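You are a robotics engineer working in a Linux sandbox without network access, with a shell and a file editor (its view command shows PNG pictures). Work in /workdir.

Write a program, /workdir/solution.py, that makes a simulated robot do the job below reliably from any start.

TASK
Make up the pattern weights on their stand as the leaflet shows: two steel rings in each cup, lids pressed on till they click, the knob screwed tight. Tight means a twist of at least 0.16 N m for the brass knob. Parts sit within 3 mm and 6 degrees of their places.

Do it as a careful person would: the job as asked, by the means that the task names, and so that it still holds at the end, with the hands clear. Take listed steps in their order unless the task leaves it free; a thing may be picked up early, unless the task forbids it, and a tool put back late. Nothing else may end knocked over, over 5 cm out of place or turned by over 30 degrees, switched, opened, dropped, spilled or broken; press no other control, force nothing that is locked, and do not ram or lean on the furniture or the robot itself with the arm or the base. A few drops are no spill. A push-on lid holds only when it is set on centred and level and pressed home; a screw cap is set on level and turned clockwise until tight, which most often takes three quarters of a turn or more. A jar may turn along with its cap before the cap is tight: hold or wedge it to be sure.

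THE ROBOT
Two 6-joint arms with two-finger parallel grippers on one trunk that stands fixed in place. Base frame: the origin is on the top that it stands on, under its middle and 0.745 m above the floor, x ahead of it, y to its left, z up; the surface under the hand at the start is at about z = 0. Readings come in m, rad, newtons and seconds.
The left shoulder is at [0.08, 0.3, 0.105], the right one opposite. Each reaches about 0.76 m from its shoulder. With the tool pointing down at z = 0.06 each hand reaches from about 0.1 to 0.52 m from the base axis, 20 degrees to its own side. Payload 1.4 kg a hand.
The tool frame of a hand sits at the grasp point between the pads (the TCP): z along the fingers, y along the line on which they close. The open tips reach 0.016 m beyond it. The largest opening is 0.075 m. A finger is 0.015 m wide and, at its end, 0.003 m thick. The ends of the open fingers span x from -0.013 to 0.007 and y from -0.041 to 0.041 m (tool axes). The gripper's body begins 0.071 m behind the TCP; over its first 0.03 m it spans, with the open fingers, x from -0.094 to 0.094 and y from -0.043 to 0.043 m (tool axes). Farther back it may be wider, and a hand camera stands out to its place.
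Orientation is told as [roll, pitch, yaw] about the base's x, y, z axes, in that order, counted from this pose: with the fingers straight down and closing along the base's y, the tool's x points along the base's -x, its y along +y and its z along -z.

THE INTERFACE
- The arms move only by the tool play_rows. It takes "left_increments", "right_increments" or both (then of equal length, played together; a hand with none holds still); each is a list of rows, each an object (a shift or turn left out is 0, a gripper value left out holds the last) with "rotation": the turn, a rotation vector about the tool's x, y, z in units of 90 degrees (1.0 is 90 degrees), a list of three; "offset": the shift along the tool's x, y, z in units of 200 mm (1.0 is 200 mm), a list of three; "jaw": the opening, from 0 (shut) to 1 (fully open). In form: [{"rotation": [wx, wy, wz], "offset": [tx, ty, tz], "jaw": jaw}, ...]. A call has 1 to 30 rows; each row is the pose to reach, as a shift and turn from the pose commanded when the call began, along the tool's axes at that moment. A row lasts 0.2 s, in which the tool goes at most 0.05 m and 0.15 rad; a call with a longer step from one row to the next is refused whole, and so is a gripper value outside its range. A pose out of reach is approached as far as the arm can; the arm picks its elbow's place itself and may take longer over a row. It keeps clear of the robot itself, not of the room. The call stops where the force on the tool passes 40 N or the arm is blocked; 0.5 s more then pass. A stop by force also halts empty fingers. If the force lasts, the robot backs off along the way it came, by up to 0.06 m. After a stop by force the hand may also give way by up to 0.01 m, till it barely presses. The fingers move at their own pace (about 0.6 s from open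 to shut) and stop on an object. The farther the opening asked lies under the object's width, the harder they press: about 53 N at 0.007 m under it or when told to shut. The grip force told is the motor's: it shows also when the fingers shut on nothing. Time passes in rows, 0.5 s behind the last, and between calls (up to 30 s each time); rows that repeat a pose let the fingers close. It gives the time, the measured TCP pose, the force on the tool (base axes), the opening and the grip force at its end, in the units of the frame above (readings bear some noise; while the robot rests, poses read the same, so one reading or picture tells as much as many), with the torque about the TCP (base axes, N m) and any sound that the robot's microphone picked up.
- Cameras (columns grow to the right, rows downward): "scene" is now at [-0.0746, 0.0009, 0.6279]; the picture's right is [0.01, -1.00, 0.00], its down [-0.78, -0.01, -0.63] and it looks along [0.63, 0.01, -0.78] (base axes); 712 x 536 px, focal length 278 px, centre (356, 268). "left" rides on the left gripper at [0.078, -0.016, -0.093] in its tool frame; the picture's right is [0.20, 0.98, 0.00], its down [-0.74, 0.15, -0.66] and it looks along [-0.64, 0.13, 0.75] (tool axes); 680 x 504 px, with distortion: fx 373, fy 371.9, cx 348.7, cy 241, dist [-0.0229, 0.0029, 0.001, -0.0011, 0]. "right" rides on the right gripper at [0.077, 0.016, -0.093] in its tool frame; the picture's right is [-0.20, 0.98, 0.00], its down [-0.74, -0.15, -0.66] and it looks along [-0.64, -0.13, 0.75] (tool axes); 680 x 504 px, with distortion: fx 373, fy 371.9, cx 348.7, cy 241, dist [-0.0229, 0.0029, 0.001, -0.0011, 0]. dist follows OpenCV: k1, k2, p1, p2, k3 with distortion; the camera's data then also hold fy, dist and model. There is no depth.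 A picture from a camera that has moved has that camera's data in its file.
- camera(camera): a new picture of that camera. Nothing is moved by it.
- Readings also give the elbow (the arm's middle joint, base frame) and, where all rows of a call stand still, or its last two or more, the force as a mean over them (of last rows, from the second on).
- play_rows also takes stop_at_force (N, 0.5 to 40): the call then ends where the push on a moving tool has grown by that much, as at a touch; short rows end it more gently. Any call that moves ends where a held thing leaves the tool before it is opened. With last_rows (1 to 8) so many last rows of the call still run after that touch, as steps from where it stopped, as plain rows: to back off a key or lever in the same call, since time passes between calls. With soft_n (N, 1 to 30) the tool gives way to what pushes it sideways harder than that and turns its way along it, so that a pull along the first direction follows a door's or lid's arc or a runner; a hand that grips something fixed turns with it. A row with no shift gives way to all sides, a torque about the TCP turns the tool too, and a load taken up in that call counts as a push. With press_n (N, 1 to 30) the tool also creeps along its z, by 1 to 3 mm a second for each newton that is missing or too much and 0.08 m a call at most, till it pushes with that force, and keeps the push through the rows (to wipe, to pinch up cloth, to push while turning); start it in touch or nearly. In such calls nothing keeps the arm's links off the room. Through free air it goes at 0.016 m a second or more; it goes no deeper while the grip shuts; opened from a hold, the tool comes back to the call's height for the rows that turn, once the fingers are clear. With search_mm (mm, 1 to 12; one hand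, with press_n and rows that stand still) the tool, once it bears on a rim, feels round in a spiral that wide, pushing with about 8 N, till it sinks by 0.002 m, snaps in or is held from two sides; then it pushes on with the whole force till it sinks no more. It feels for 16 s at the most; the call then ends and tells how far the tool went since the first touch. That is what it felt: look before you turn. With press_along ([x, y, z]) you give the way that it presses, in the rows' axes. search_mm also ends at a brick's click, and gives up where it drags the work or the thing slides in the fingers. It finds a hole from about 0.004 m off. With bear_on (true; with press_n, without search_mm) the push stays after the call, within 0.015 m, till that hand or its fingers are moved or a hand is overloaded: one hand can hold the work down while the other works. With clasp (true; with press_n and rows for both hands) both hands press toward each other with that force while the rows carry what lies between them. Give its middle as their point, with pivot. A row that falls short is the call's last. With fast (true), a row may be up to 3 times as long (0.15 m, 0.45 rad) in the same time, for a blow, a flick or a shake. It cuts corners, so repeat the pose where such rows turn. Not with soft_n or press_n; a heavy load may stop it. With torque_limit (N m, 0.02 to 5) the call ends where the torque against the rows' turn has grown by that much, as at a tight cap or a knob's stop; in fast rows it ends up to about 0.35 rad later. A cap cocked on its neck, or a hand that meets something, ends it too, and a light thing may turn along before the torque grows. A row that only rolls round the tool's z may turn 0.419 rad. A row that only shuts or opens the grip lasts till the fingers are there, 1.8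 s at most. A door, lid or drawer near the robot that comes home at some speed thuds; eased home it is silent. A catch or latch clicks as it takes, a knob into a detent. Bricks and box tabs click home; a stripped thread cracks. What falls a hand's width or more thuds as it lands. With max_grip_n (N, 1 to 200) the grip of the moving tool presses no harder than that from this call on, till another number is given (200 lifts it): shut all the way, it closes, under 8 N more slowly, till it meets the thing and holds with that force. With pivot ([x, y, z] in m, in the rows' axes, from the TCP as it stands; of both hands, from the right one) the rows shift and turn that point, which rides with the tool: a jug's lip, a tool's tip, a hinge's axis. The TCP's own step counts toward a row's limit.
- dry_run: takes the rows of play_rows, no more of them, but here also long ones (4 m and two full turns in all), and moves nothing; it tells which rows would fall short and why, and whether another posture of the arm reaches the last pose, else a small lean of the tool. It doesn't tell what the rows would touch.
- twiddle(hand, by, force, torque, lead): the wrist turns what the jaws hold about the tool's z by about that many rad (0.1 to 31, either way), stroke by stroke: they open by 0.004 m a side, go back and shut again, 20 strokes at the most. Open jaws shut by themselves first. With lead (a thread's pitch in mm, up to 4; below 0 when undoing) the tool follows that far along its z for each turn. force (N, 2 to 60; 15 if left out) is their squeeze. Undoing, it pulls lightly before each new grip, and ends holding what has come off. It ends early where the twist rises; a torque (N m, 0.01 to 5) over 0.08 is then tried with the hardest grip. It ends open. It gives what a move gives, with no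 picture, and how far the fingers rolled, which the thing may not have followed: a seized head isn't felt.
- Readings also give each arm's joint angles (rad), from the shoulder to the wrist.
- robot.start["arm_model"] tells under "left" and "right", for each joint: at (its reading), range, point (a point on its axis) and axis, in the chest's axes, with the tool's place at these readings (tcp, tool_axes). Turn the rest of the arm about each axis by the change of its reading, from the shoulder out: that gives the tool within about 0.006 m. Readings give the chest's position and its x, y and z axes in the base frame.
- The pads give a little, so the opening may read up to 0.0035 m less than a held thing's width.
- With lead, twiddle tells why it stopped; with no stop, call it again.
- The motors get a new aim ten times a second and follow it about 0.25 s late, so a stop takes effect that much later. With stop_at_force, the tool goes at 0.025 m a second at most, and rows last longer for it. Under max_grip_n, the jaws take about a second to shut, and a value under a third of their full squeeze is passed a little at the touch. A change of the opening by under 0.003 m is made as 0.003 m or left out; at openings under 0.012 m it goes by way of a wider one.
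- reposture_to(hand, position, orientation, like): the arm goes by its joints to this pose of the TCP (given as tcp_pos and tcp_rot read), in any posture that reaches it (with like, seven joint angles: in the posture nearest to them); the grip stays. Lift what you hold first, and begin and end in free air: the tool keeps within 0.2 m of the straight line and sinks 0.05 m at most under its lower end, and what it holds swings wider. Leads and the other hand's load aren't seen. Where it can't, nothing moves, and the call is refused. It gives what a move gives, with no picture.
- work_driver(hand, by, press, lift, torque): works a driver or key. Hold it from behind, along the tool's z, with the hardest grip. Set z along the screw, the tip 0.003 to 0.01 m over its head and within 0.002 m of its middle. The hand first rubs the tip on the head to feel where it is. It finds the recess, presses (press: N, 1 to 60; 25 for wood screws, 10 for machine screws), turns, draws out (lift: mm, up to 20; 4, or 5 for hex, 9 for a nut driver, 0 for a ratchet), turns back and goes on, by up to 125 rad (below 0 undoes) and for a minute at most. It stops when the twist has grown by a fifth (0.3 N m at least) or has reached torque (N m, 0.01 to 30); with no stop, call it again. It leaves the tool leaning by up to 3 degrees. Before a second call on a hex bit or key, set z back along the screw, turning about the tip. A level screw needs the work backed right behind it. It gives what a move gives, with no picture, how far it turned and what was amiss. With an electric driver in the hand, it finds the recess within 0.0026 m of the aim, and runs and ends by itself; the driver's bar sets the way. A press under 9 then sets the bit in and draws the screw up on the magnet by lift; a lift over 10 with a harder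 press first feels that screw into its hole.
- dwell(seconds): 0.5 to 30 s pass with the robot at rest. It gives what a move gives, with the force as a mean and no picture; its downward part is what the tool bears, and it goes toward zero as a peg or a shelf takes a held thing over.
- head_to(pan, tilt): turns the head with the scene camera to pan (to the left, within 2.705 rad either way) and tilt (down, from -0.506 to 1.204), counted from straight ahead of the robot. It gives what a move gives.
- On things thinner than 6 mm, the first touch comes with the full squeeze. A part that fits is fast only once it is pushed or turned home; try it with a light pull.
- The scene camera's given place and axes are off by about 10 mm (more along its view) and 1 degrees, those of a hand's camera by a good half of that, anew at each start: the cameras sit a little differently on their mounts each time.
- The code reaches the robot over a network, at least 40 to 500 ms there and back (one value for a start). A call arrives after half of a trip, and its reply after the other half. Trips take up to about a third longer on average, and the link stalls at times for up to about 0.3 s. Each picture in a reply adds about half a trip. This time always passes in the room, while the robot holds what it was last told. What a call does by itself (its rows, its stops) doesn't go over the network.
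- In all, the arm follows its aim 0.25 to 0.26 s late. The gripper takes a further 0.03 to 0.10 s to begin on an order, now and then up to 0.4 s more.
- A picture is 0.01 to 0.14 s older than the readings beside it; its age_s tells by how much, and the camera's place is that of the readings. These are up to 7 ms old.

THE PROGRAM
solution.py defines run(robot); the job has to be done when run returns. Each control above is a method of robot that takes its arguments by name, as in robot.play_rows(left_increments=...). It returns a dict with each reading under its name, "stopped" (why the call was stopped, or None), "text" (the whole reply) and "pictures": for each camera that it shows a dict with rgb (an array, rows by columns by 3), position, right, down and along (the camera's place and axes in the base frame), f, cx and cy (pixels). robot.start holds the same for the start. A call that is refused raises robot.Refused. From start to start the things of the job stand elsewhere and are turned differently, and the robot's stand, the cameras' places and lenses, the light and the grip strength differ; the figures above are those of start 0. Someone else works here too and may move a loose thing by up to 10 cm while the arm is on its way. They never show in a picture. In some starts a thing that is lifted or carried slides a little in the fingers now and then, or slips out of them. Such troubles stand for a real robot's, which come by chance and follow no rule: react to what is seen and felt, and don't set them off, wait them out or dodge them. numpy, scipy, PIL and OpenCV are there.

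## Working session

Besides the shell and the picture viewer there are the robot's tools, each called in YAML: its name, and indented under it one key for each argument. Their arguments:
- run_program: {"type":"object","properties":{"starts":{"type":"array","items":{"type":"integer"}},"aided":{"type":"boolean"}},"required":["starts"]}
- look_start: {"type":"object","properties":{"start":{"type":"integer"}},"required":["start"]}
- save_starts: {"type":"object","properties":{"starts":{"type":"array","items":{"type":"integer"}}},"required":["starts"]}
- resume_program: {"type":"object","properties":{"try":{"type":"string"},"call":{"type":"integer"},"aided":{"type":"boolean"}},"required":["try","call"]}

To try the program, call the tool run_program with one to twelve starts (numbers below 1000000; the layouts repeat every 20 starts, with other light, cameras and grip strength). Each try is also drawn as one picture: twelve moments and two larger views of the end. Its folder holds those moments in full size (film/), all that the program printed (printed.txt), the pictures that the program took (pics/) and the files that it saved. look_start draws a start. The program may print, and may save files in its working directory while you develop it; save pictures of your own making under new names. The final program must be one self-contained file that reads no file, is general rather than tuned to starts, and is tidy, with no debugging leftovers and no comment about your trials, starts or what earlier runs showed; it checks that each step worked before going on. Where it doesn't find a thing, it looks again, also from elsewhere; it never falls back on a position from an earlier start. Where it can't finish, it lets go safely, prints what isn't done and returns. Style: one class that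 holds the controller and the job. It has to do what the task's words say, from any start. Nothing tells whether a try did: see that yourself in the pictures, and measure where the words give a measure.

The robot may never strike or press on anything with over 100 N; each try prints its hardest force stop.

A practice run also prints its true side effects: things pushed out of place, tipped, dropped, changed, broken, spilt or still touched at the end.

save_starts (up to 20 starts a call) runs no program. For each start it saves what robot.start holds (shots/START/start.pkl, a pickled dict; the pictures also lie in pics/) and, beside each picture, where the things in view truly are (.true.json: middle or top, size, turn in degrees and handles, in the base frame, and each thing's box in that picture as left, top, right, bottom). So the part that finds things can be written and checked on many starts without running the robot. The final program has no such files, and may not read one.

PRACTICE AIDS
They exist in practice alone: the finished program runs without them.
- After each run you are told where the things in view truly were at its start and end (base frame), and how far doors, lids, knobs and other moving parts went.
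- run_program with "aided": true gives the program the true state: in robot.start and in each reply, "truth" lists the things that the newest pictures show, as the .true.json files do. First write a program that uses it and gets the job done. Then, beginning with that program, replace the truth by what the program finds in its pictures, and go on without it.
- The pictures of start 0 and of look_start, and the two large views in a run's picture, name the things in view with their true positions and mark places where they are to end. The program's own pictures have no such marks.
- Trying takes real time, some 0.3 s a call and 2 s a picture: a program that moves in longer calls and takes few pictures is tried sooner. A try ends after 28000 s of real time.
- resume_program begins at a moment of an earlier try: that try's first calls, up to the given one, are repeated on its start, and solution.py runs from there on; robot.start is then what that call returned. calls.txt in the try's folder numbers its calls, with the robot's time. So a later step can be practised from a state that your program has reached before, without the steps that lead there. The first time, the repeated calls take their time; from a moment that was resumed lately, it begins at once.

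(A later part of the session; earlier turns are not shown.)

```bash
cd /workdir; cat src/b.py
```

```text
# ---------------------------------------------------------------- the controller and the job

class PatternWeights:
    """Controls both arms and makes up the weights."""

    def __init__(self, robot):
        self.robot = robot
        self.reply = robot.start
        self.arms = {side: self.make_arm(side) for side in ('left', 'right')}
        self.greens = {}
        self.things = []
        self.sightings = []
        self.stand = None
        self.stack_top = BASE_TOP
        self.trays = []
        self.failed_grips = []
        self.done = []
        self.cup_turn = 0.0
        self.open_lids = 0
        self.stud = None
        self.knob_turned = 0.0

    def make_arm(self, side):
        model, mirror = self.reply['arm_model'][side], 1 if side == 'right' else -1
        chest = axes_pose(self.reply['chest position'], self.reply['chest axes'])
        axes = np.array(model['axis'])[JOINTS] @ chest[:3, :3].T
        arm = SimpleNamespace(
            side=side, mirror=mirror, errors=USUAL_ERRORS.copy(), mount_prior=None,
            held=None, jaw=FULL_OPENING,
            zero=np.array(model['at'])[JOINTS], limits=np.array(model['range'])[JOINTS],
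            points=apply(chest, np.array(model['point'])[JOINTS]),
            axes=axes / np.linalg.norm(axes, axis=1, keepdims=True),
            tool=chest @ axes_pose(model['tcp'], model['tool_axes']),
            mount=axes_pose([0.0773, 0.016 * mirror, -0.0933],
                            [(-0.2027 * mirror, 0.9792, 0), (-0.7385, -0.1529 * mirror, -0.6567),
                             (-0.6431, -0.133 * mirror, 0.7541)]))
        arm.told_mount = np.linalg.inv(self.read_pose(arm)) @ make_view(self.reply['pictures'][side]).camera
        self.rest_aim(arm)
        return arm

    # ------------------------------------------------------------ readings and motion

    def listen(self, reply):
        """Counts the lids that are heard to click home or to spring open."""
        heard = ' '.join(line for line in reply['text'].splitlines() if line.startswith('heard'))
        self.open_lids = max(self.open_lids + heard.count('pop') - heard.count('snap') - heard.count('click'), 0)
        return reply

    def read_pose(self, arm):
        roll, pitch, yaw = self.reply[f'{arm.side}_tcp_rot']
        return hand_pose(self.reply[f'{arm.side}_tcp_pos'], -pitch, yaw, roll)

    def joints(self, arm, read_pose=None):
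        """The joint readings, made finer by the tool pose that was read with them."""
        target = self.read_pose(arm) if read_pose is None else read_pose
        joints = np.array(self.reply[f'{arm.side}_joint angles'])[JOINTS]
        return joints + joint_step(arm, joints, target)[0]

    def tool(self, arm):
        return tool_pose(arm, self.joints(arm) - arm.errors[PLAY] * arm.trailing)

    def other(self, arm):
        return self.arms['left' if arm.side == 'right' else 'right']

    def opening(self, arm):
        return self.reply[f'{arm.side}_opening']

    def rest_aim(self, arm):
        """After a stop the robot counts its next rows from where the arm has got to."""
        arm.aim = self.joints(arm)
        arm.command = chain(arm, arm.aim)[0]
        arm.trailing = np.zeros(6)

    def play(self, arm, path, lead=True, **options):
        """Sends one row for each set of joint angles; tells whether all of them were played."""
        for first in range(0, len(path), 30):
            rows, start = [], arm.command
            for joints in path[first:first + 30]:
                arm.trailing = np.clip(arm.trailing + (joints - arm.aim) / 0.006, -1, 1) * lead
                arm.aim = joints
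                arm.command = chain(arm, joints + (TRAIL + arm.errors[PLAY]) * arm.trailing)[0]
                step = np.linalg.inv(start) @ arm.command
                rows.append({'offset': (step[:3, 3] / 0.2).tolist(), 'jaw': arm.jaw / FULL_OPENING,
                             'rotation': (turn_between(np.eye(4), step) / (np.pi / 2)).tolist()})
            self.reply = self.listen(self.robot.play_rows(**{f'{arm.side}_increments': rows}, **options))
            if self.reply['stopped'] or 'as far as the arm can' in self.reply['text']:
                self.rest_aim(arm)
                return False
        return True

    @staticmethod
    def swing_path(arm, start, end, pace=0.03):
        """Joint angles, one set a row, that ease from start to end."""
        tools = [chain(arm, joints)[0] for joints in np.linspace(start, end, 9)]
        need = max(max(np.linalg.norm(b[:3, 3] - a[:3, 3]), 0.3 * np.linalg.norm(turn_between(a, b)))
                   for a, b in zip(tools, tools[1:]))
        count = int(np.ceil(8 * need / pace)) + 1
        strides = np.r_[0.5, np.ones(count - 1), 0.5]
        return [start + (end - start) * share for share in np.cumsum(strides) / strides.sum()] + [end]

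    def line(self, arm, target, pace=0.015, **options):
        """Moves the tool straight to the target; tells whether it got there unstopped."""
        start = tool_pose(arm, arm.aim)
        step = np.r_[target[:3, 3] - start[:3, 3], turn_between(start, target)]
        count = int(max(np.linalg.norm(step[:3]), 0.15 * np.linalg.norm(step[3:])) / pace) + 1
        path = [arm.aim]
        for share in np.arange(1, count + 1) / count:
            path.append(solve_joints(arm, twist(step * share, start[:3, 3]) @ start, path[-1], 0.0))
            if path[-1] is None:
                return False
        return self.play(arm, path[1:] + path[-1:], **options)

    def shift(self, arm, offset, **options):
        return self.line(arm, pose(offset) @ tool_pose(arm, arm.aim), **options)

    def settle(self, arm, target, within=0.0012):
        """Brings the tool to a nearby target, with a dying shake that frees the joints of friction."""
        for _ in range(3):
            goal = solve_joints(arm, target, arm.aim, 0.0)
            if goal is None:
                return False
            sway = tip_slopes(arm, goal) * [[1], [1], [2]]
            stroke = min(TRAIL * list(product((1, -1), repeat=6)), key=lambda way: np.linalg.norm(sway @ way))
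            shake = [goal + stroke * size * (-1) ** (row // 2) for row, size in enumerate(np.linspace(2.0, 0.5, 18))]
            if not self.play(arm, self.swing_path(arm, arm.aim, goal)[:-2] + shake + [goal], lead=False):
                return False
            arm.command = chain(arm, (goal + self.joints(arm)) / 2)[0]
            if np.linalg.norm(self.tool(arm)[:3, 3] - target[:3, 3]) < within:
                break
        return True

    def set_jaw(self, arm, opening, **options):
        arm.jaw = float(np.clip(opening, 0, FULL_OPENING))
        self.play(arm, [arm.aim] * 3, **options)

    def obstacles(self, skip=None):
        """Upright cylinders (x, y, radius, top) around what stands on the table."""
        found = [(0, 0, 9, 0.013)]
        found += [(*thing.place[:2, 3], thing.kind.radius, thing.place[2, 3] + thing.kind.height)
                  for thing in self.things if thing is not skip]
        if self.stand:
            centre = self.stand.place[:2, 3]
            found += [(*centre, 0.008, ROD_TOP), (*centre, 0.033, self.stack_top)]
            found += [(*apply(self.stand.place, [x, y, 0])[:2], 0.047, BASE_TOP)
                      for x in (-0.063, 0, 0.063) for y in (-0.032, 0.032)]
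        return np.array(found)

    @staticmethod
    def clearance(tool, balls, obstacles):
        centres = apply(tool, balls[:, :3])[:, None]
        beside = np.maximum(flat_distance(centres[..., :2], obstacles[:, :2]) - obstacles[:, 2], 0)
        above = np.maximum(centres[..., 2] - obstacles[:, 3], 0)
        return (np.hypot(beside, above) - balls[:, 3:]).min()

    @staticmethod
    def clears_arm(arm, joints):
        """The camera, on its stalk, has to stay off the arm's own base."""
        return flat_distance((chain(arm, joints)[0] @ arm.mount)[:3, 3], arm.points[0]) > 0.13

    def reachable(self, arm, target):
        joints = solve_joints(arm, target)
        return joints if joints is not None and self.clears_arm(arm, joints) else None

    def swing(self, arm, goal):
        """Swings the arm to these joint angles, by way of a raised posture where needed."""
        obstacles = self.obstacles()
        start = arm.aim
        up, down = np.r_[start[0], RAISED], np.r_[goal[0], RAISED]
        paths, scores = [], []
        for stops in ([goal], [up, goal], [down, goal], [up, down, goal]):
            path = sum((self.swing_path(arm, a, b) for a, b in zip([start] + stops, stops)), [])
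            gaps = [self.clearance(tool_pose(arm, joints), HAND_BALLS, obstacles) for joints in [start] + path]
            paths.append(path)
            scores.append(min(min(gaps) - min(0.025, gaps[0] - 0.002, gaps[-1] - 0.002), 0)
                          - 0.01 * (not all(self.clears_arm(arm, joints) for joints in path)))
            if scores[-1] == 0:
                break
        return self.play(arm, paths[int(np.argmax(scores))]) and self.catch_up(arm)

    def catch_up(self, arm, within=0.003):
        """Where a free hand has come to rest well off its aim, it goes on from there to the aim."""
        if np.linalg.norm(tip_slopes(arm, arm.aim) @ (self.joints(arm) - arm.aim)) < within:
            return True
        arm.command = chain(arm, self.joints(arm) + (TRAIL + arm.errors[PLAY]) * arm.trailing)[0]
        return self.play(arm, [arm.aim] * 3)

    def travel(self, arm, target):
        goal = solve_joints(arm, target, margin=0.02)
        return goal is not None and self.swing(arm, goal)

    def park(self, arm, outward=0.4):
        goal = np.r_[-outward * arm.mirror, RAISED]
        if np.abs(goal - arm.aim).max() > 0.05:
            self.swing(arm, goal)

    def vantage(self, arm, point, pitch, swivel=0.0, distance=0.24, lift=0.0, wary=False):
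        """Joint angles, as near to the wish as can be, from which the camera sees a point.

        The point shows beyond the fingertips, or with lift so many radians nearer to them.
        A wary hand stays above the rod or well away from it, as the stand may have been moved.
        """
        obstacles = self.obstacles()
        changes = [(lean, turn, farther) for lean in np.arange(-0.75, 0.5, 0.15)
                   for turn in np.arange(-1.6, 1.7, 0.2) for farther in (-0.05, 0, 0.05)]
        for lean, turn, farther in sorted(changes, key=lambda c: 2 * abs(c[0]) + abs(c[1]) + 6 * abs(c[2])):
            heading, slant = bearing(arm, point) + swivel + turn, pitch + lean + 0.4 + lift
            eye = point + (distance + farther) * (np.cos(slant) * UP - np.sin(slant) * toward(heading))
            target = hand_pose((0, 0, 0), pitch + lean, heading)
            target[:3, 3] = eye - apply(target, arm.mount[:3, 3])
            if wary and target[2, 3] < ROD_TOP + 0.025 and flat_distance(target[:3, 3], point) < 0.155:
                continue
            if flat_distance(eye, arm.points[0]) > 0.12 and self.clearance(target, HAND_BALLS, obstacles) > 0.03:
                joints = self.reachable(arm, target)
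                if joints is not None:
                    return joints
        return None

    # ------------------------------------------------------------ seeing

    def scene_view(self):
        view = make_view(self.listen(self.robot.camera(camera='scene'))['pictures']['scene'])
        self.greens.setdefault('scene', table_green(view))
        return view

    def hand_view(self, arm):
        view = make_view(self.listen(self.robot.camera(camera=arm.side))['pictures'][arm.side])
        view.joints = self.joints(arm, view.camera @ np.linalg.inv(arm.told_mount))
        view.trailing = arm.trailing
        view.tool = tool_pose(arm, view.joints - arm.errors[PLAY] * arm.trailing)
        if arm.mount_prior is None:
            self.find_mount(arm, view)
        view.camera = camera_pose(arm, view.joints, view.trailing)[0]
        view = without(view, cover(view, self.finger_solids(arm, view.tool), 4))
        view.hidden[415:] = True
        if arm.side not in self.greens:
            self.greens[arm.side] = table_green(view)
        return view

    def finger_solids(self, arm, tool, sides=(1, -1)):
        half = [0, self.opening(arm) / 2, 0]
        return [apply(tool, (solid + half) * [1, side, 1]) for solid in FINGER_SOLIDS for side in sides]

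    def find_mount(self, arm, view):
        """Finds how the camera sits on the hand from where it sees the fingers."""
        view.camera = arm.mount
        fingers, eye = finger_shape(self.opening(arm), arm.mirror), arm.mount[:3, 3]
        right, down, along = arm.mount[:3, :3].T
        starts = search(view, fingers, [pose(along * depth) for depth in np.linspace(-0.012, 0.012, 7)],
                        shift_grid((right, 0.016, 0.0007), (down, 0.016, 0.0007)))
        fit = best_fit(view, fingers, np.eye(4), starts[:3], ERROR_SPREAD[SEAT], (8, 5, 3, 2, 2), eye)
        correction = np.linalg.inv(fit.place)
        arm.errors[SEAT] = np.r_[apply(correction, eye) - eye, turn_between(np.eye(4), correction)]
        arm.mount_prior = arm.errors[SEAT].copy(), fit.certainty
        return fit

    @staticmethod
    def fit_part(view, kind, point, doubt=1.0, reach=0.012):
        """Fits a part that stands near the point; doubt widens the spread of height and tilt."""
        ray = point - view.camera[:3, 3]
        step = 2.2 * np.linalg.norm(ray) / view.focal[0]
        shifts = shift_grid(((1, 0, 0), reach, step), ((0, 1, 0), reach, step))
        yaws = np.arange(8) * SIXTH / 8 if kind.hexagonal else [0.0]
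        starts = search(view, kind.shape, [upright([*point[:2], TRAY_FLOOR], yaw) for yaw in yaws], shifts)
        if starts:
            deeper = [pose(ray / ray[2] * 0.001 * doubt * k) @ starts[0] for k in (-3, -1.5, 0, 1.5, 3)]
            starts = search(view, kind.shape, deeper, shifts[np.abs(shifts).max(1) < 0.004])[:3]
        spread = [0.01, 0.01, 0.002 * doubt, 0.008 * doubt, 0.008 * doubt, 0.1]
        return best_fit(view, kind.shape, None, starts, spread)

    def parts_in(self, view, green, doubt=1.0):
        """The parts that a view shows clearly, each with its name and fit."""
        fits = [(name, self.fit_part(view, kind, point, doubt))
                for hue, point, _ in colour_spots(view, green) for name, kind in KINDS.items()
                if kind.hue == hue and np.linalg.norm(point - view.camera[:3, 3]) < 0.4]
        taken, found = [], []
        for name, fit in sorted(fits, key=lambda entry: -support(entry[1])):
            kind = KINDS[name]
            if (fit.quality < 0.7 or not shows_rims(view, kind.shape, fit.place)
                    or any(flat_distance(fit.place[:3, 3], point) < 0.03 for point in taken)):
                continue
            taken.append(fit.place[:3, 3])
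            if seen_share(view, kind.shape, fit.place) > 0.5 and green_around(view, green, kind, fit.place) > 0.3:
                found.append((name, fit))
        return found

    def note_part(self, name, place):
        """Enters a part in the map, or gives the entry that it already has."""
        for thing in self.things:
            if thing.name == name and flat_distance(thing.place[:3, 3], place[:3, 3]) < 0.03:
                return thing
        thing = SimpleNamespace(name=name, kind=KINDS[name], place=upright([*place[:2, 3], TRAY_FLOOR], yaw_of(place)))
        self.things.append(thing)
        return thing

    def fit_stand(self, view, reach, doubt=1.0, place=None):
        """Fits the stand within reach of a place, by default where it was last known to be."""
        model, place = stand_shape(self.stack_top), self.stand.place if place is None else place
        if self.stack_top > BASE_TOP:
            stack = apply(place, lathe([(31, BASE_TOP / MM), (31, self.stack_top / MM)]))
            view = without(view, cover(view, [stack]) & ~cover(view, [apply(place, rod) for rod in model.solids[1:]], 6))
        step = max(0.001, reach / 24)
        places = [pose(rise * doubt * UP) @ place @ upright((0, 0, 0), yaw)
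                  for rise in (-0.002, 0, 0.002) for yaw in np.array([-1, 0, 1]) * reach]
        starts = search(view, model, places, shift_grid(((1, 0, 0), reach, step), ((0, 1, 0), reach, step)))
        spread = [reach, reach, 0.002 * doubt, 0.006 * doubt, 0.006 * doubt, 2 * reach]
        return best_fit(view, model, place, starts[:3], spread, (6, 4, 3, 2, 2))

    def spot_stand(self):
        """Finds the stand roughly, with the scene camera and the arms out of its way."""
        for arm in self.arms.values():
            self.park(arm, 0.9)
        view = self.scene_view()
        score, place = stand_spot(view, self.greens['scene'])
        if score < 0.4:
            raise RuntimeError('the stand is not to be seen')
        self.stand = SimpleNamespace(kind=None, place=place)
        return view

    def view_stand(self, arm, pitch, swivel, doubt):
        """A view of the whole stand and its fit; a stand that was moved is sought anew."""
        for _ in range(3):
            goal = self.vantage(arm, self.stand.place[:3, 3] + 0.04 * UP, pitch, swivel, 0.33, 0.2, wary=True)
            if goal is not None and self.swing(arm, goal):
                view = self.hand_view(arm)
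                fit = self.fit_stand(view, 0.05, doubt)
                if fit.quality > 0.68:
                    return view, fit
            self.spot_stand()
            swivel += 0.15
        raise RuntimeError('the stand could not be measured')

    # ------------------------------------------------------------ calibration

    def sight(self, arm, view, fits):
        """Takes a view, with the things that were fitted in it, into the calibration."""
        self.sightings.append(SimpleNamespace(arm=arm, view=view, pairs=self.paired(fits), jitter=np.zeros(6)))
        view.slopes = None
        self.adjust()

    def paired(self, fits):
        """The matches of the good fits, each turned into the frame that its thing has in the map."""
        pairs = []
        for thing, fit in fits:
            if fit.quality > 0.68 and fit.count > 25:
                turned = yaw_of(fit.place) - yaw_of(thing.place)
                if thing.kind is None or thing.kind.hexagonal:
                    turned -= wrap(turned, SIXTH)
                fit.matches[0].points = apply(upright((0, 0, 0), turned), fit.matches[0].points)
                pairs.append((thing, fit.matches[0]))
        return pairs

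    def review_sightings(self):
        """Fits everything anew in each view, now that the cameras' places are nearly known."""
        spread = [0.003, 0.003, 0.002, 0.005, 0.005, 0.02]
        for sighting in self.sightings:
            view = sighting.view
            models = [(thing, stand_shape(BASE_TOP)) for thing, _ in sighting.pairs if thing.kind is None]
            models += [(thing, thing.kind.shape) for thing in self.things]
            sighting.pairs = self.paired([
                (thing, refine([view], model, thing.place, spread, (3, 2, 2))) for thing, model in models
                if seen_share(view, model, thing.place) > 0.5
                and np.linalg.norm(thing.place[:3, 3] - view.camera[:3, 3]) < 0.42])
        self.adjust()
        confirmed = [thing for sighting in self.sightings for thing, _ in sighting.pairs]
        self.things = [thing for thing in self.things if any(thing is other for other in confirmed)]

    def adjust(self):
        """Fits the arms' errors and the things' places to all sightings, and drops false ones."""
        while True:
            for _ in range(4):
                misfits = self.adjust_once()
            worst = max(misfits, key=lambda misfit: misfit[0], default=(0.0,))
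            if worst[0] < 2.0:
                return
            worst[1].pairs = [pair for pair in worst[1].pairs if pair is not worst[2]]

    def adjust_once(self):
        arms = list(self.arms.values())
        things = list({id(thing): thing for s in self.sightings for thing, _ in s.pairs}.values())
        sizes = [len(USUAL_ERRORS)] * len(arms) + [3] * len(things) + [6] * len(self.sightings)
        owners = arms + things + self.sightings
        columns = {id(owner): slice(end - size, end) for owner, size, end in zip(owners, sizes, np.cumsum(sizes))}
        normal, pull, misfits = np.eye(sum(sizes)), np.zeros(sum(sizes)), []
        for arm in arms:
            certainty, expected = np.diag(ERROR_SPREAD ** -2), USUAL_ERRORS.copy()
            at_rest = np.c_[(twist_basis(-arm.tool[:3, 3]) @ chain(arm, arm.zero)[1])[:3], np.eye(3, 15)]
            certainty += at_rest.T @ at_rest / 0.008 ** 2
            if arm.mount_prior:
                expected[SEAT], certainty[SEAT, SEAT] = arm.mount_prior
            normal[columns[id(arm)], columns[id(arm)]] = certainty
            pull[columns[id(arm)]] = certainty @ (expected - arm.errors)
        for sighting in self.sightings:
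            own = columns[id(sighting)]
            normal[own, own], pull[own] = np.diag(VIEW_SPREAD ** -2), -sighting.jitter / VIEW_SPREAD ** 2
            camera, by_errors = camera_pose(sighting.arm, sighting.view.joints, sighting.view.trailing)
            sighting.view.camera = twist(sighting.jitter, camera[:3, 3]) @ camera
            for pair in sighting.pairs:
                thing, match = pair
                errors, slopes = edge_errors(match, thing.place)
                basis = np.zeros((6, len(pull)))
                basis[:, columns[id(sighting.arm)]] = -by_errors
                basis[:, own] = -twist_basis(camera[:3, 3])
                basis[:, columns[id(thing)]] = twist_basis(thing.place[:3, 3])[:, [0, 1, 5]]
                if thing.kind and not thing.kind.hexagonal:
                    basis[:, columns[id(thing)].stop - 1] = 0
                weighted = slopes.T * match.weights / 4
                normal += basis.T @ (weighted @ slopes) @ basis
                pull += basis.T @ (weighted @ errors)
                misfits.append((np.sqrt(np.average(errors ** 2, weights=match.weights)), sighting, pair))
        step = np.linalg.solve(normal, pull)
        for arm in arms:
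            arm.errors += step[columns[id(arm)]]
        for sighting in self.sightings:
            sighting.jitter += step[columns[id(sighting)]]
        for thing in things:
            x, y, yaw = step[columns[id(thing)]]
            thing.place = upright(thing.place[:3, 3] + [x, y, 0], yaw_of(thing.place) + yaw)
        return misfits

    def calibrate(self):
        """Learns the errors of each arm from views of its tray and of the stand, and maps the parts."""
        for arm in self.arms.values():
            self.play(arm, self.swing_path(arm, arm.aim, np.r_[arm.aim[0], RAISED]))
        spots = colour_spots(self.spot_stand(), self.greens['scene'])
        spots = np.array([point for _, point, score in spots if score > 0.55])
        for arm in self.arms.values():
            middle = np.median(spots[(self.stand.place[1, 3] - spots[:, 1]) * arm.mirror > 0.08], 0)
            self.trays.append(middle)
            for pitch, swivel, distance, doubt in ((0.0, 0.0, 0.25, 5), (0.3, 0.5, 0.23, 5),
                                                   (0.3, -0.5, 0.23, 3), (0.65, 0.0, 0.19, 2)):
                goal = self.vantage(arm, middle, pitch, swivel, distance, 0.08)
                if goal is not None and self.swing(arm, goal):
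                    view = self.hand_view(arm)
                    self.sight(arm, view, [(self.note_part(name, fit.place), fit)
                                           for name, fit in self.parts_in(view, self.greens[arm.side], doubt)])
            for index, (pitch, swivel) in enumerate(((0.35, 0.0), (0.5, 0.6), (0.5, -0.6))):
                view, fit = self.view_stand(arm, pitch, swivel, 2)
                if flat_distance(fit.place[:3, 3], self.stand.place[:3, 3]) > (0.01 if index else 0.025):
                    self.stand = SimpleNamespace(kind=None, place=upright([*fit.place[:2, 3], 0], yaw_of(fit.place)))
                self.sight(arm, view, [(self.stand, fit)])
            self.park(arm)
        self.review_sightings()
```

```bash
cd /workdir; cat src/a.py; cat src/dev.py src/exp.py src/z.py
```

```text
"""Make up the pattern weights on their stand.

The hand cameras calibrate both arms on the things of the job. Each part is then found by its
colour and outline, taken level with the fingers leaning forward, and threaded onto the rod.
Poses are 4 x 4 matrices; lengths are in metres and angles in radians unless noted.
"""
from functools import partial
from itertools import product
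from types import SimpleNamespace

import cv2
import numpy as np
from scipy.spatial.transform import Rotation

MM = 0.001
UP = np.array([0.0, 0.0, 1.0])
SIXTH = np.pi / 3
FINGERS_DOWN = np.diag([-1.0, 1.0, -1.0])
MAP_STEP = 0.002

TRAY_FLOOR, BASE_TOP, ROD_TOP = 0.005, 0.0235, 0.165
CUP_HEIGHT, CUP_DEPTH = 0.027, 0.0232
FULL_OPENING = 0.075
FINGERTIP = np.array([6.4, 0.0, 16.5]) * MM          # the lowest corner of the leaning pads
JOINTS = [0, 1, 3, 4, 5, 6]
RAISED = np.array([-0.27, 1.68, 1.13, 1.57, 0.0])   # joints 2 to 6 with the hand high and near
TRAIL = np.array([5, 9, 12, 12, 9, 7]) * 1e-3        # how far friction keeps a joint behind
STIFFNESS = np.array([80, 80, 80, 10, 10, 10])       # of the joints, in N m per radian
# An arm's errors: joint offsets, a shift of the whole, the camera's seat and the joints' play.
OFFSETS, SHIFT, SEAT, PLAY = slice(0, 6), slice(6, 9), slice(9, 15), slice(15, 21)
USUAL_ERRORS = np.r_[np.zeros(15), 0.002, 0.0004, 0.0002, 0.0004, 0.0008, 0.0004]
ERROR_SPREAD = np.r_[[0.01] * 3, [0.06] * 3, [0.015] * 3, [0.005] * 3, [0.007] * 3, 0.001, [0.0004] * 5]
VIEW_SPREAD = np.array([0.0002] * 3 + [0.001] * 3)
ROOT_PLATE = 0.053                                   # behind the TCP; the rod's top has to stay off it
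MAP_CERTAINTY = np.diag(np.array([0.0015, 0.0015, 0.001]) ** -2)
PUSHES = (19, 22, 25, 28)                            # on a lid, in newtons
GAP = 0.007                                          # between an open finger and the part
HOVER = 0.012                                        # of a part over the rod while it is aimed
FIRM_GRIP = 45                                       # in newtons
KNOB_PINCH = 0.1605                                  # height of the fingertips that turn the knob
FREE_RUN = 10 * np.pi                                # of the knob, to just short of the pincushion
TIGHT = 0.33                                         # in N m: the twist asked for and the stack's drag
# Balls (tool frame: x, y, z, radius) around the fingers, the body's plate and the camera.
HAND_BALLS = np.array([[0, 0, 5, 42], [-20, 0, -40, 55], [-44, 0, -85, 75], [85, 0, -102, 32]]) * MM
BODY_BALLS = np.array([[85, 0, -102, 19], [-80, 35, -80, 22], [-80, -35, -80, 22]]) * MM
FINGER_BALLS = np.array([[0, 1, 11, 6], [-4, 2, -2, 8], [-18, 2, -8, 8], [-3, 7, -24, 10], [-32, 5, -26, 10]]) * MM


# ---------------------------------------------------------------- geometry

def pose(position=(0, 0, 0), turn=(0, 0, 0)):
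    result = np.eye(4)
    result[:3, :3] = cv2.Rodrigues(np.array(turn, float))[0]
    result[:3, 3] = position
    return result


def upright(position, yaw=0.0):
    return pose(position, yaw * UP)


def apply(frame, points):
    return np.asarray(points) @ frame[:3, :3].T + frame[:3, 3]


def twist(step, pivot):
    """The motion that turns by step[3:] about the pivot and shifts by step[:3]."""
    return pose(pivot + step[:3], step[3:]) @ pose(-pivot)


def twist_basis(pivot):
    """Maps a small twist about the pivot to the same twist about the origin."""
    basis = np.eye(6)
    basis[:3, 3:] = np.cross(pivot, np.eye(3)).T
    return basis


def turn_between(start, end):
    return Rotation.from_matrix(end[:3, :3] @ start[:3, :3].T).as_rotvec()


def yaw_of(frame):
    return np.arctan2(frame[1, 0], frame[0, 0])


def tilt_of(frame):
    return np.arccos(min(frame[2, 2], 1.0))


def wrap(angle, period=2 * np.pi):
    return (angle + period / 2) % period - period / 2


def toward(heading):
    return np.array([np.cos(heading), np.sin(heading), 0.0])


def hand_pose(position, pitch, heading, roll=0.0):
    """Tool pose with the fingers leaning by pitch from the vertical toward the heading."""
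    result = pose(position)
    result[:3, :3] = Rotation.from_euler('xyz', [roll, -pitch, heading]).as_matrix() @ FINGERS_DOWN
    return result


def axes_pose(position, axes):
    result = pose(position)
    result[:3, :3] = Rotation.from_matrix(np.transpose(axes)).as_matrix()
    return result


# ---------------------------------------------------------------- shapes (given in mm)

def loop(radius, height, sides=48):
    """Corners of a regular polygon with the given inner radius and a flat facing along x."""
    angles = (np.arange(sides) + 0.5) * 2 * np.pi / sides
    corner = radius / np.cos(np.pi / sides)
    return MM * np.c_[corner * np.cos(angles), corner * np.sin(angles), np.full(sides, height)]


def lathe(profile, sides=48):
    return np.vstack([loop(radius, height, sides) for radius, height in profile])


def slab(inset, height):
    """Outline of the stand's base, a rectangle with round corners."""
    corner = loop(CORNER - inset, height, 24)
    return corner + np.sign(corner) * [95 - CORNER, 64.7 - CORNER, 0] * MM


def shape(solids=(), creases=(), rims=(), lines=()):
    """Convex solids give silhouettes; creases show on the near side, rims from above."""
    return SimpleNamespace(solids=solids, creases=creases, rims=rims, lines=lines)


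def stand_shape(covered_to):
    rod = lathe([(4.95, min(covered_to / MM, 150)), (4.95, 151), (4, 153)], 24)
    stud = lathe([(3, 153), (3, 164), (2, 165)], 24)
    base = np.vstack([slab(0, 0), slab(0, 21.8)])
    return shape([base, rod, stud], [slab(0.3, 21.7)])


def finger_shape(opening, mirror):
    return shape(lines=[(np.array(edge) * MM + [0, side * opening / 2, 0]) * [1, mirror, 1]
                        for side, *edge in FINGER_EDGES])


CORNER = 10
RING = shape([lathe([(22.3, 0.3), (22.3, 6.8), (21.95, 7.55)])], [loop(21.95, 7.55)], [loop(6, 8)])
CUP = shape([lathe([(27.6, 0), (28, 0.7), (28, 26.4)], 6)], [loop(28, 26.4, 6)], [loop(24.3, 27.05, 6)])
LID = shape([lathe([(28, 5.6), (28, 12.05)], 6)], [loop(28, 12.05, 6)], [loop(5.3, 13.1)])
CUSHION = shape([lathe([(25.3, 0), (27.9, 13.5), (27.3, 17.5), (25.2, 21), (22, 23.5), (18, 24.5)])])
KNOB = shape([lathe([(13.6, 0), (13.6, 16), (12.3, 18.3), (7, 19.6)])])


def part_kind(model, hue, side, width, height, pinch, sinks=0.0, hexagonal=False):
    """A part is held with the fingertips pinch above its underside, and sinks into the one below."""
    return SimpleNamespace(shape=model, hue=hue, side=side, width=width * MM, height=height * MM,
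                           pinch=pinch * MM, sinks=sinks * MM, hexagonal=hexagonal,
                           radius=width * MM * (0.58 if hexagonal else 0.5))


COLOURS = {'white': 'grey', 'wooden': 'wood', 'purple': 'purple'}
KINDS = {
    **{f'{colour} cup': part_kind(CUP, hue, 'left', 56, 27, 16, hexagonal=True)
       for colour, hue in COLOURS.items()},
    **{f'{colour} lid': part_kind(LID, hue, 'left', 56, 14, 7, 5.5, hexagonal=True)
       for colour, hue in COLOURS.items()},
    'ring': part_kind(RING, 'grey', 'right', 45, 8, 0),
    'pincushion': part_kind(CUSHION, 'red', 'right', 56, 25, 10),
    'knob': part_kind(KNOB, 'brass', 'right', 28, 20, 5),
}

STEPS = [step for colour in COLOURS for step in (f'{colour} cup', 'ring', 'ring', f'{colour} lid')]
STEPS += ['pincushion', 'knob']

FINGER_EDGES = [(1, (6.46, 23.81, -50.38), (6.41, 3.97, -2.48)),
                (1, (6.27, 6.78, -6.03), (6.19, 3.53, 12.88)),
                (1, (-49.17, 2.3, -33.02), (-2.72, -0.46, 19.61)),
                (-1, (-47.03, -1.99, -30.39), (-10.75, 0.28, 10.33)),
                (-1, (-2.36, 0.05, 16.37), (1.53, -0.07, 16.59)),
                (-1, (6.65, -21.73, -45.78), (6.35, -4.5, -3.95)),
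                (-1, (6.38, -6.74, -7.59), (6.32, -2.92, 14.05))]
FINGER_SOLIDS = [MM * np.array(corners) for corners in (
    [(6.4, 0, 16.6), (-6, 0, 16.6), (6.4, 3, 16.6), (6.4, 7.8, -11.6), (-31, 0, -11.6),
     (6.4, 0, -11.6)],
    [(6.4, 7.8, -11.6), (-31, 0, -11.6), (6.4, 0, -11.6), (6.4, 26, -54), (-50, 0, -33),
     (-62, 0, -66), (6.4, 0, -66), (6.4, 27, -66)])]

# Edges are sought in brightness and, with more weight, in two colour differences.
CONTRAST = np.float32([[0.5, 0.5, 0.5], [0.9, -1.8, 0.9], [0.9, 0, -0.9]]).T
NO_FIT = SimpleNamespace(place=np.eye(4), quality=0.0, count=0, matches=[])

# Hues as (R + B - 2 G, R - B) of the logarithms, counted from the green of the table.
HUES = {'green': (-0.03, -0.03), 'grey': (0.2, 0.0), 'wood': (0.115, 0.465),
        'purple': (0.76, -0.09), 'red': (0.89, 0.68), 'brass': (-0.31, 0.77)}


# ---------------------------------------------------------------- pictures

def make_view(picture):
    """Frees a picture of distortion and prepares it for the search of edges and colours."""
    focal = np.array([picture['f'], picture.get('fy', picture['f'])])
    centre = np.array([picture['cx'], picture['cy']])
    lens = np.array([[focal[0], 0, centre[0]], [0, focal[1], centre[1]], [0, 0, 1]])
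    image = picture['rgb'].astype(np.float32)
    grid = cv2.initUndistortRectifyMap(lens, np.array(picture.get('dist', [0] * 5), float), None,
                                       lens, image.shape[1::-1], cv2.CV_32FC1)
    image = cv2.remap(image, *grid, cv2.INTER_CUBIC, borderMode=cv2.BORDER_REPLICATE)
    image = cv2.GaussianBlur(np.clip(image, 0, 255), (0, 0), 0.7)
    camera = axes_pose(picture['position'], [picture[k] for k in ('right', 'down', 'along')])
    return SimpleNamespace(image=image, contrast=image @ CONTRAST, focal=focal, centre=centre,
                           camera=camera, slopes=None, hidden=np.zeros(image.shape[:2], bool))


def project(view, points):
    local = apply(np.linalg.inv(view.camera), points)
    return local[..., :2] / np.maximum(local[..., 2:], 0.005) * view.focal + view.centre


def in_sight(view, pixels, margin=3):
    height, width = view.hidden.shape
    column, row = np.moveaxis(pixels.round().astype(int), -1, 0)
    inside = (column >= margin) & (column < width - margin) & (row >= margin) & (row < height - margin)
    return inside & ~view.hidden[row.clip(0, height - 1), column.clip(0, width - 1)]


def cover(view, solids, margin=2):
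    """The pixels that the convex solids cover, with a margin."""
    mask = np.zeros(view.hidden.shape, np.uint8)
    for solid in solids:
        cv2.fillConvexPoly(mask, cv2.convexHull(project(view, solid).round().astype(np.int32)), 1)
    return cv2.dilate(mask, np.ones((2 * margin + 1,) * 2)) > 0


def without(view, mask):
    """The same view, but no edge is sought under the mask."""
    return SimpleNamespace(**{**vars(view), 'hidden': view.hidden | mask, 'slopes': None})


def sample(image, pixels):
    pixels = pixels.astype(np.float32)
    return cv2.remap(image, pixels[..., 0], pixels[..., 1], cv2.INTER_LINEAR,
                     borderMode=cv2.BORDER_REPLICATE)


def outline(view, model, place, spacing=4.0):
    """Points on the visible edges of a shape (in its own frame), their pixels and normals."""
    eye = apply(np.linalg.inv(place), view.camera[:3, 3])
    edges = [np.array(line)[None] for line in model.lines]
    for solid in model.solids:
        order = cv2.convexHull(project(view, apply(place, solid)).astype(np.float32), returnPoints=False)
        edges.append(np.stack([solid[order[:, 0]], solid[np.roll(order[:, 0], -1)]], 1))
    for whole, loops in ((False, model.creases), (True, model.rims)):
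        for corners in loops:
            if eye[2] > corners[0, 2]:
                sides = np.stack([corners, np.roll(corners, -1, 0)], 1)
                outward = np.cross(sides[:, 1] - sides[:, 0], UP)
                edges.append(sides[whole | (np.sum(outward * (eye - corners), 1) > 0)])
    if not edges:
        return np.zeros((0, 3)), np.zeros((0, 2)), np.zeros((0, 2))
    edges = np.concatenate(edges)
    ends = project(view, apply(place, edges))
    runs = ends[:, 1] - ends[:, 0]
    lengths = np.linalg.norm(runs, axis=1).clip(1e-6, 1500)
    reach = np.cumsum(lengths)
    marks = np.arange(spacing / 2, reach[-1], spacing)
    index = np.searchsorted(reach, marks)
    share = 1 - (reach[index] - marks) / lengths[index]
    points = edges[index, 0] + (edges[index, 1] - edges[index, 0]) * share[:, None]
    pixels = project(view, apply(place, points))
    normals = runs[index, ::-1] * [-1, 1] / lengths[index, None]
    seen = in_sight(view, pixels)
    return points[seen], pixels[seen], normals[seen]


def match_edges(view, model, place, span):
    """Pairs each outline point with the best edge within span pixels along its normal."""
    points, pixels, normals = outline(view, model, place)
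    if len(points) == 0:
        return None
    steps = np.arange(-span - 1.5, span + 1.6, 0.5)
    colours = sample(view.contrast, pixels[:, None] + normals[:, None] * steps[:, None])
    slope = np.linalg.norm(colours[:, 4:] - colours[:, :-4], axis=2)
    steps = steps[2:-2]
    is_peak = (slope[:, 1:-1] >= slope[:, :-2]) & (slope[:, 1:-1] >= slope[:, 2:])
    merit = is_peak * np.minimum(slope[:, 1:-1], 45) * np.exp(-0.5 * (steps[1:-1] / (0.8 * span)) ** 2)
    best, rows = merit.argmax(1) + 1, np.arange(len(points))
    before, peak, after = (slope[rows, best + k] for k in (-1, 0, 1))
    offset = steps[best] + 0.25 * np.clip((before - after) / np.minimum(before - 2 * peak + after, -1e-6), -2, 2)
    weights = np.clip((peak - 5) / 12, 0, 1) * (merit.max(1) > 0)
    return SimpleNamespace(view=view, points=points, pixels=pixels + normals * offset[:, None],
                           normals=normals, weights=weights)


def edge_errors(match, place):
    """Pixel errors of a match and their derivatives by a twist of the shape about the origin."""
    view, points = match.view, apply(place, match.points)
    local = apply(np.linalg.inv(view.camera), points)
    depth = np.maximum(local[:, 2:], 0.005)
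    errors = np.sum((match.pixels - project(view, points)) * match.normals, 1)
    across = match.normals * view.focal / depth
    slope = np.c_[across, -np.sum(across * local[:, :2] / depth, 1)] @ view.camera[:3, :3].T
    return errors, np.c_[slope, np.cross(points, slope)]


def refine(views, model, guess, spread, spans=(6, 4, 3, 2, 2), pivot=None, start=None):
    """Fits a shape to the edges in the views, given a guess with its spread along its own axes.

    The result holds the place, the share of the outline that lies on edges, and the matches.
    """
    pivot = guess[:3, 3] if pivot is None else pivot
    place, scaled = guess if start is None else start, np.kron(np.eye(2), guess[:3, :3]) * spread
    for span in spans:
        matches = [m for m in (match_edges(view, model, place, span) for view in views) if m]
        if not matches:
            return NO_FIT
        trust = np.concatenate([m.weights for m in matches])
        errors, slopes = map(np.concatenate, zip(*(edge_errors(m, place) for m in matches)))
        moved = apply(place @ np.linalg.inv(guess), pivot)
< truncated lines 320-362 >
...slopes[directions, row, column].mean(1)
        found.append((votes.max(), pose(shifts[votes.argmax()]) @ place))
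    return [place for _, place in sorted(found, key=lambda entry: -entry[0])]


def best_fit(view, model, guess, starts, spread, spans=(4, 3, 2, 2), pivot=None):
    """The fit from several starts that has the most support."""
    fits = [refine([view], model, start if guess is None else guess, spread, spans, pivot, start)
            for start in starts]
    return max(fits, key=support, default=NO_FIT)


def support(fit):
    return fit.count * (fit.quality - 0.55)


def shows_rims(view, model, place):
    """Tells whether the holes and inner rims of a shape lie on edges, as far as they are in view."""
    match = match_edges(view, shape(rims=model.rims), place, 2) if model.rims else None
    return match is None or np.mean((np.abs(edge_errors(match, place)[0]) < 1.3) & (match.weights > 0.3)) > 0.55


def sighted(view, point):
    """A point from one view with its certainty: high across the line of sight, low along it."""
    ray = point - view.camera[:3, 3]
    along = np.outer(ray, ray) / (ray @ ray)
    return point, (np.eye(3) - along) / 0.0005 ** 2 + along / 0.006 ** 2


def blend(*estimates):
    """The likeliest point, given estimates of it as (point, certainty)."""
    return np.linalg.solve(sum(certainty for _, certainty in estimates),
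                           sum(certainty @ point for point, certainty in estimates))


def seen_share(view, model, place):
    return in_sight(view, project(view, apply(place, model.solids[0]))).mean()


def hue_of(colours):
    red, green, blue = np.moveaxis(np.log(colours + 8), -1, 0)
    return np.stack([red + blue - 2 * green, red - blue], -1)


def table_map(view, height):
    """The view laid out on a level plane: its grid, the hue there, and where it was seen."""
    grid = np.stack(np.meshgrid(np.arange(0.05, 0.66, MAP_STEP), np.arange(-0.68, 0.68, MAP_STEP),
                                [height], indexing='ij'), -1)[:, :, 0]
    pixels = project(view, grid)
    sight = grid - view.camera[:3, 3]
    steep = -sight[..., 2] > 0.3 * np.linalg.norm(sight, axis=2)
    return grid, hue_of(sample(view.image, pixels.clip(-9, 2000))), in_sight(view, pixels) & steep


def table_green(view):
    """The hue of the table, which is the greenest wide area in view."""
    _, hues, seen = table_map(view, 0.0)
    hues = hues[seen]
    return np.median(hues[hues[:, 0] < np.percentile(hues[:, 0], 60)], 0)


def hue_names(hues, green):
    distances = np.linalg.norm((hues - green)[..., None, :] - np.array(list(HUES.values())), axis=-1)
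    return np.array(list(HUES))[distances.argmin(-1)]


def green_around(view, green, kind, place):
    """The share of green beside a part, which tells it from a drawing on the leaflet."""
    pixels = project(view, apply(place, loop(kind.radius / MM + 9, 0)))[None]
    seen = in_sight(view, pixels)
    return np.sum(seen & (hue_names(hue_of(sample(view.image, pixels)), green) == 'green')) / max(seen.sum(), 1)


def disc(radius, size):
    return cv2.circle(np.zeros((size, size), np.float32), (size // 2,) * 2, round(radius / MAP_STEP), 1, -1)


def share_under(pattern, mask, seen):
    """The share of a pattern that the mask fills, for each place of the pattern on the map."""
    counted, found = (cv2.filter2D(np.float32(layer), -1, np.float32(pattern / pattern.sum()))
                      for layer in (seen, mask & seen))
    return found / np.maximum(counted, 0.6)


def colour_spots(view, green):
    """Round patches that may be parts, as (hue, place, score), the likeliest first."""
    grid, hues, seen = table_map(view, 0.016)
    names, spots = hue_names(hues, green), []
    for hue, radius in {kind.hue: kind.width / 2 for kind in KINDS.values()}.items():
        around = disc(radius + 0.018, 51) - disc(radius + 0.008, 51)
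        score = (share_under(disc(radius, 51), names == hue, seen)
                 - 0.6 * share_under(around, names == hue, seen)
                 - 0.4 * share_under(around, names != 'green', seen))
        score = cv2.GaussianBlur(score, (0, 0), 1.5)
        is_top = (score > 0.3) & (score == cv2.dilate(score, disc(0.03, 31).astype(np.uint8)))
        spots += [(hue, point, value) for point, value in zip(grid[is_top], score[is_top])]
    return sorted(spots, key=lambda spot: -spot[2])


def stand_spot(view, green):
    """Rough place of the stand, from the grey rectangle of its base, with a score up to 1."""
    grid, hues, seen = (layer[::2, ::2] for layer in table_map(view, 0.016))
    grey, best = hue_names(hues, green) == 'grey', (-1.0, None)
    across = 2 * MAP_STEP * np.stack(np.mgrid[-35:36, -35:36], -1)
    for yaw in np.arange(0, np.pi, 0.04):
        beyond = (np.abs(across @ upright(UP, yaw)[:2, :2]) - [0.095, 0.065]).max(2)
        score = (share_under((beyond < 0) & (beyond > -0.02), grey, seen)
                 - share_under((beyond > 0.004) & (beyond < 0.016), grey, seen))
        if score.max() > best[0]:
            best = score.max(), upright(grid.reshape(-1, 3)[score.argmax()] * [1, 1, 0], yaw)
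    return best


# ---------------------------------------------------------------- kinematics

def chain(arm, joints):
    """The tool pose at these joint angles and each joint's twist about the origin."""
    frame, points, axes = np.eye(4), [], []
    for point, axis, change in zip(arm.points, arm.axes, joints - arm.zero):
        points.append(apply(frame, point))
        axes.append(frame[:3, :3] @ axis)
        joint = pose(turn=axis * change)
        joint[:3, 3] = point - joint[:3, :3] @ point
        frame = frame @ joint
    return frame @ arm.tool, np.c_[np.cross(points, axes), axes].T


def tool_pose(arm, joints):
    """Where the tool truly is when the joints read these angles."""
    return pose(arm.errors[SHIFT]) @ chain(arm, joints + arm.errors[OFFSETS])[0]


def camera_pose(arm, joints, trailing):
    """Where the hand camera truly is, and how its pose changes with the arm's errors."""
    tool, screws = chain(arm, joints + arm.errors[OFFSETS] - arm.errors[PLAY] * trailing)
    tool = pose(arm.errors[SHIFT]) @ tool
    camera = tool @ twist(arm.errors[SEAT], arm.mount[:3, 3]) @ arm.mount
    mount = twist_basis(camera[:3, 3]) @ np.kron(np.eye(2), tool[:3, :3])
    return camera, np.c_[screws, np.eye(6, 3), mount, -screws * trailing]


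def tip_slopes(arm, joints):
    """How the fingertips shift with each joint."""
    tool, screws = chain(arm, joints)
    return (twist_basis(-apply(tool, FINGERTIP)) @ screws)[:3]


def joint_step(arm, joints, target):
    """A step of the joints toward a pose of the bare chain, and the size of the miss before it."""
    tool, screws = chain(arm, joints)
    miss = np.r_[target[:3, 3] - tool[:3, 3], 0.2 * turn_between(tool, target)]
    slopes = twist_basis(-tool[:3, 3]) @ screws * [[1], [1], [1], [0.2], [0.2], [0.2]]
    return np.linalg.solve(slopes.T @ slopes + 1e-5 * np.eye(6), slopes.T @ miss), np.linalg.norm(miss)


def solve_joints(arm, target, near=None, margin=0.06):
    """Joint readings that bring the tool truly to the target, or None if it is out of reach."""
    target = pose(-arm.errors[SHIFT]) @ target
    joints = np.r_[bearing(arm, target[:3, 3]), RAISED] if near is None else near + arm.errors[OFFSETS]
    for _ in range(30):
        step, miss = joint_step(arm, joints, target)
        if miss < 2e-5:
            joints = joints - arm.errors[OFFSETS]
            free = np.minimum(joints - arm.limits[:, 0], arm.limits[:, 1] - joints)
            return joints if free.min() > margin and joints[2] > 0.4 else None
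        joints = joints + step * min(1, 0.4 / np.abs(step).max())
    return None


def bearing(arm, point):
    return np.arctan2(point[1] - arm.points[0][1], point[0] - arm.points[0][0])


def flat_distance(one, other):
    return np.linalg.norm((np.asarray(one) - other)[..., :2], axis=-1)




import pickle, time, traceback, os, base64, copy
RESUME=None
np.set_printoptions(suppress=True, precision=1, linewidth=200)
NAMES={'cup':'weight cup','lid':'weight lid','ring':'steel ring','pincushion':'ring pincushion','knob':'brass knob'}
class Spy:
    def __init__(s,robot):
        s.robot=robot;s.start=robot.start;s.Refused=robot.Refused;s.n=0;s.log=[];s.truth=robot.start.get('truth',[]);s.f=open('log.txt','w');s.last=robot.start;s.truths=list(s.truth)
    def say(s,*a):
        print(f'[{s.n}]',*a,file=s.f,flush=True)
    def __getattr__(s,k):
        def call(**kw):
            r=getattr(s.robot,k)(**kw);s.n+=1
            if 'truth' in r: s.truth=r['truth'];s.truths+=r['truth']*bool(r.get('pictures'))
            if k=='camera': s.log.append((s.n,k,kw,r,s.last,copy.deepcopy({h:(a.trailing,a.held) for h,a in s.j.arms.items()})))
            elif k!='dry_run':
                s.last=r
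                ex=[l for l in r['text'].split('\n') if not l.startswith(('left','right','time','chest','head','stopped','stops so')) or 'reach' in l]
                if ex or r['stopped']: s.say('  !',k,{a:b for a,b in kw.items() if 'incre' not in a},r['stopped'],ex)
            return r
        return call
def overlay(view,fits,name,image=None):
    im=cv2.resize((view.image if image is None else image).astype(np.uint8)[:,:,::-1],None,fx=2,fy=2,interpolation=cv2.INTER_CUBIC)
    for fit in fits:
        for m in fit.matches:
            if m.view.camera is view.camera:
                for u,w in zip(project(view,apply(fit.place,m.points)),m.weights):
                    cv2.circle(im,tuple((u*2+.5).round().astype(int).tolist()),1,(0,255,0) if w>.3 else (0,0,255),-1)
    cv2.imwrite(name,im[::-1,::-1])
class Dev(PatternWeights):
    def say(s,*a): s.robot.say(*a)
    def find_mount(s,arm,view):
        f=super().find_mount(arm,view);s.say('mount',arm.side,'%.2f'%f.quality,arm.errors[9:]*1e3);return f
    def parts_in(s,view,green,doubt=1.0):
        r=super().parts_in(view,green,doubt);s.say(' parts',' '.join('%s:%.2f'%(n,f.quality) for n,f in r));return r
    def fit_stand(s,view,*a,**k):
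        f=super().fit_stand(view,*a,**k);s.say(' stand q %.2f n %d'%(f.quality,f.count),(f.place[:3,3]-s.stand.place[:3,3])*1e3);return f
    def sight(s,arm,view,fits):
        overlay(view,[f for t,f in fits],f'o{s.robot.n:03d}.jpg');super().sight(arm,view,fits)
        s.say('sight',arm.side,len(s.sightings[-1].pairs),'deg',np.degrees(arm.errors[:6]),'mm',arm.errors[6:9]*1e3,'jit',s.sightings[-1].jitter*1e3)
    def true_of(s,name,p,pool=None):
        c=[t for t in (s.robot.truths[::-1] if pool is None else pool) if t['name']==NAMES.get(name.split()[-1],name)]
        return min(c,key=lambda t:round(np.linalg.norm(np.array(t['centre'][:2])-p[:2])/.03)) if c else None
    def report(s):
        for t in s.things+[s.stand]:
            n=getattr(t,'name','weight stand');q=s.true_of(n,t.place[:3,3])
            s.say('  map',n,t.place[:2,3]*1e3,*((((t.place[:2,3]-q['centre'][:2])*1e3),'%.1f'%np.degrees(wrap(yaw_of(t.place)-np.radians(q['yaw']),SIXTH))) if q else ()))
    def checkpoint(s,label=''):
        pickle.dump({k:([] if k=='sightings' else v) for k,v in s.__dict__.items() if k not in('robot','reply')},open(f'ck_{s.robot.n}.pkl','wb'));s.say('checkpoint',label,s.reply['time'])
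    def tr(s,name,p=None):
        q=s.true_of(name,s.stand.place[:3,3] if p is None else p,s.robot.truth);return (np.array(q['centre'])*1e3,q['yaw'],q['tilt']) if q else None
    def stack(s):
        return [(t['name'].split()[-1],*(np.array(t['centre'])*1e3).round().astype(int).tolist(),t['yaw'],t['tilt']) for t in sorted(s.robot.truth,key=lambda t:t['centre'][2]*('stand' not in t['name'])) if flat_distance(t['centre'],s.stand.place[:3,3])<.02]
def run(robot):
    spy=Spy(robot);t0=time.time()
    if RESUME:
        j=Dev.__new__(Dev);j.__dict__.update(pickle.loads(base64.b64decode(RESUME[1])));j.robot=spy;j.reply=robot.start;spy.n=RESUME[0]
    else: j=Dev(spy)
    spy.j=j
    for t in j.things: t.kind=KINDS[t.name]
    try: experiment(j)
    except Exception:
        spy.say(traceback.format_exc());print(traceback.format_exc()[-600:])
    spy.say('end',spy.last['time'],time.time()-t0)
    pickle.dump((robot.start,spy.log),open('log.pkl','wb'))
def _debug(s,what,*a):
    if what=='miss':
        view,part,stand=a;eye=s.arms['left' if flat_distance(view.camera[:3,3],s.tool(s.arms['left'])[:3,3])<.135 and np.abs(view.joints-s.joints(s.arms['left'])).max()<.05 else 'right'];overlay(view,[part,stand],f'o{s.robot.n:03d}{eye.side[0]}.jpg')
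        s.say('  view',eye.side,'q %.2f/%d %.2f/%d'%(part.quality,part.count,stand.quality,stand.count),'d',(part.place[:3,3]-apply(stand.place,ROD_TOP*UP))*1e3,'stand',(stand.place-s.stand.place)[:3,3]*1e3,'tilt %.1f'%np.degrees(tilt_of(part.place)))
    if what=='hover':
        view,thing,fit=a;overlay(view,[fit],f'o{s.robot.n:03d}.jpg');s.say('  hover',thing.name,'q %.2f'%fit.quality,(fit.place-thing.place)[:3,3]*1e3,'blend',(blend((thing.place[:3,3],MAP_CERTAINTY),sighted(view,fit.place[:3,3]))-thing.place[:3,3])*1e3)
    if what=='grip':
        arm,thing,T=a;h=yaw_of(T)+np.pi;s.say('  grip lag (fwd,left,up)',(s.tool(arm)-T)[:3,3]@upright(UP,h)[:3,:3]*1e3,'tip z %.1f'%(apply(s.tool(arm),FINGERTIP)[2]*1e3),s.reply[arm.side+'_force'])
    if what=='inspect':
        arm,view,fit,h=a;overlay(view,[fit],f'o{s.robot.n:03d}i.jpg');s.say('  inspect q %.2f/%d'%(fit.quality,fit.count),(fit.place[:3,3]-s.on_rod(h))*1e3,'yaw %.1f tilt %.1f'%(np.degrees(wrap(yaw_of(fit.place)-yaw_of(s.stand.place),SIXTH)),np.degrees(tilt_of(fit.place))),s.stack()[:1],s.stack()[-3:])
    if what=='say': s.say('  ',*a)
    if what=='knob':
        arm,tag=a;T=s.tool(arm);s.say('  ',tag,'h %.1f'%np.degrees(s.heading_now(arm)),'tip',(apply(T,FINGERTIP)-s.on_rod(0))*1e3,'hh %.1f'%(s.held_height(arm)*1e3) if arm.held else '','Tz',s.reply[arm.side+'_torque'][2],'o',s.opening(arm),' '.join('%s%d:%d'%(t[0][0],t[3],t[4]) for t in s.stack() if t[0] not in('ring','lid')))
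    if what=='press': s.say('  press',a[0].side,*a[1:])
    if what=='aim':
        arm,miss,part=a;s.say('  aim',miss*1e3,'bias',arm.held.bias*1e3,'in_hand',arm.held.in_hand[:3,3]*1e3,'true',s.stack()[:1],s.stack()[-1:])
    if what=='lower':
        arm,ok,T=a;s.say('  lower',ok,'lag',(s.tool(arm)-T)[:3,3]*1e3,'tip z %.1f'%(apply(s.tool(arm),FINGERTIP)[2]*1e3),s.reply[arm.side+'_force'])
Dev.debug=_debug
Dev.trays=[np.array([.3,.3,0]),np.array([.3,-.3,0])];Dev.failed_grips=[];Dev.cup_turn=0.;Dev.open_lids=0
def _calibrate(s):
    if s.stand: return
    PatternWeights.calibrate(s);s.report();s.checkpoint('calibrated')
Dev.calibrate=_calibrate
def _settle(s,arm,T,*a):
    n=s.robot.n;r=PatternWeights.settle(s,arm,T,*a);s.say('  settle',s.robot.n-n,(s.tool(arm)-T)[:3,3]*1e3);return r
Dev.settle=_settle
Dev.fit_stand=PatternWeights.fit_stand
def experiment(j):
    if RESUME and not hasattr(j,'done'): j.done=STEPS[:-1]
    j.do_job()


def run(robot):
    PatternWeights(robot).do_job()
```

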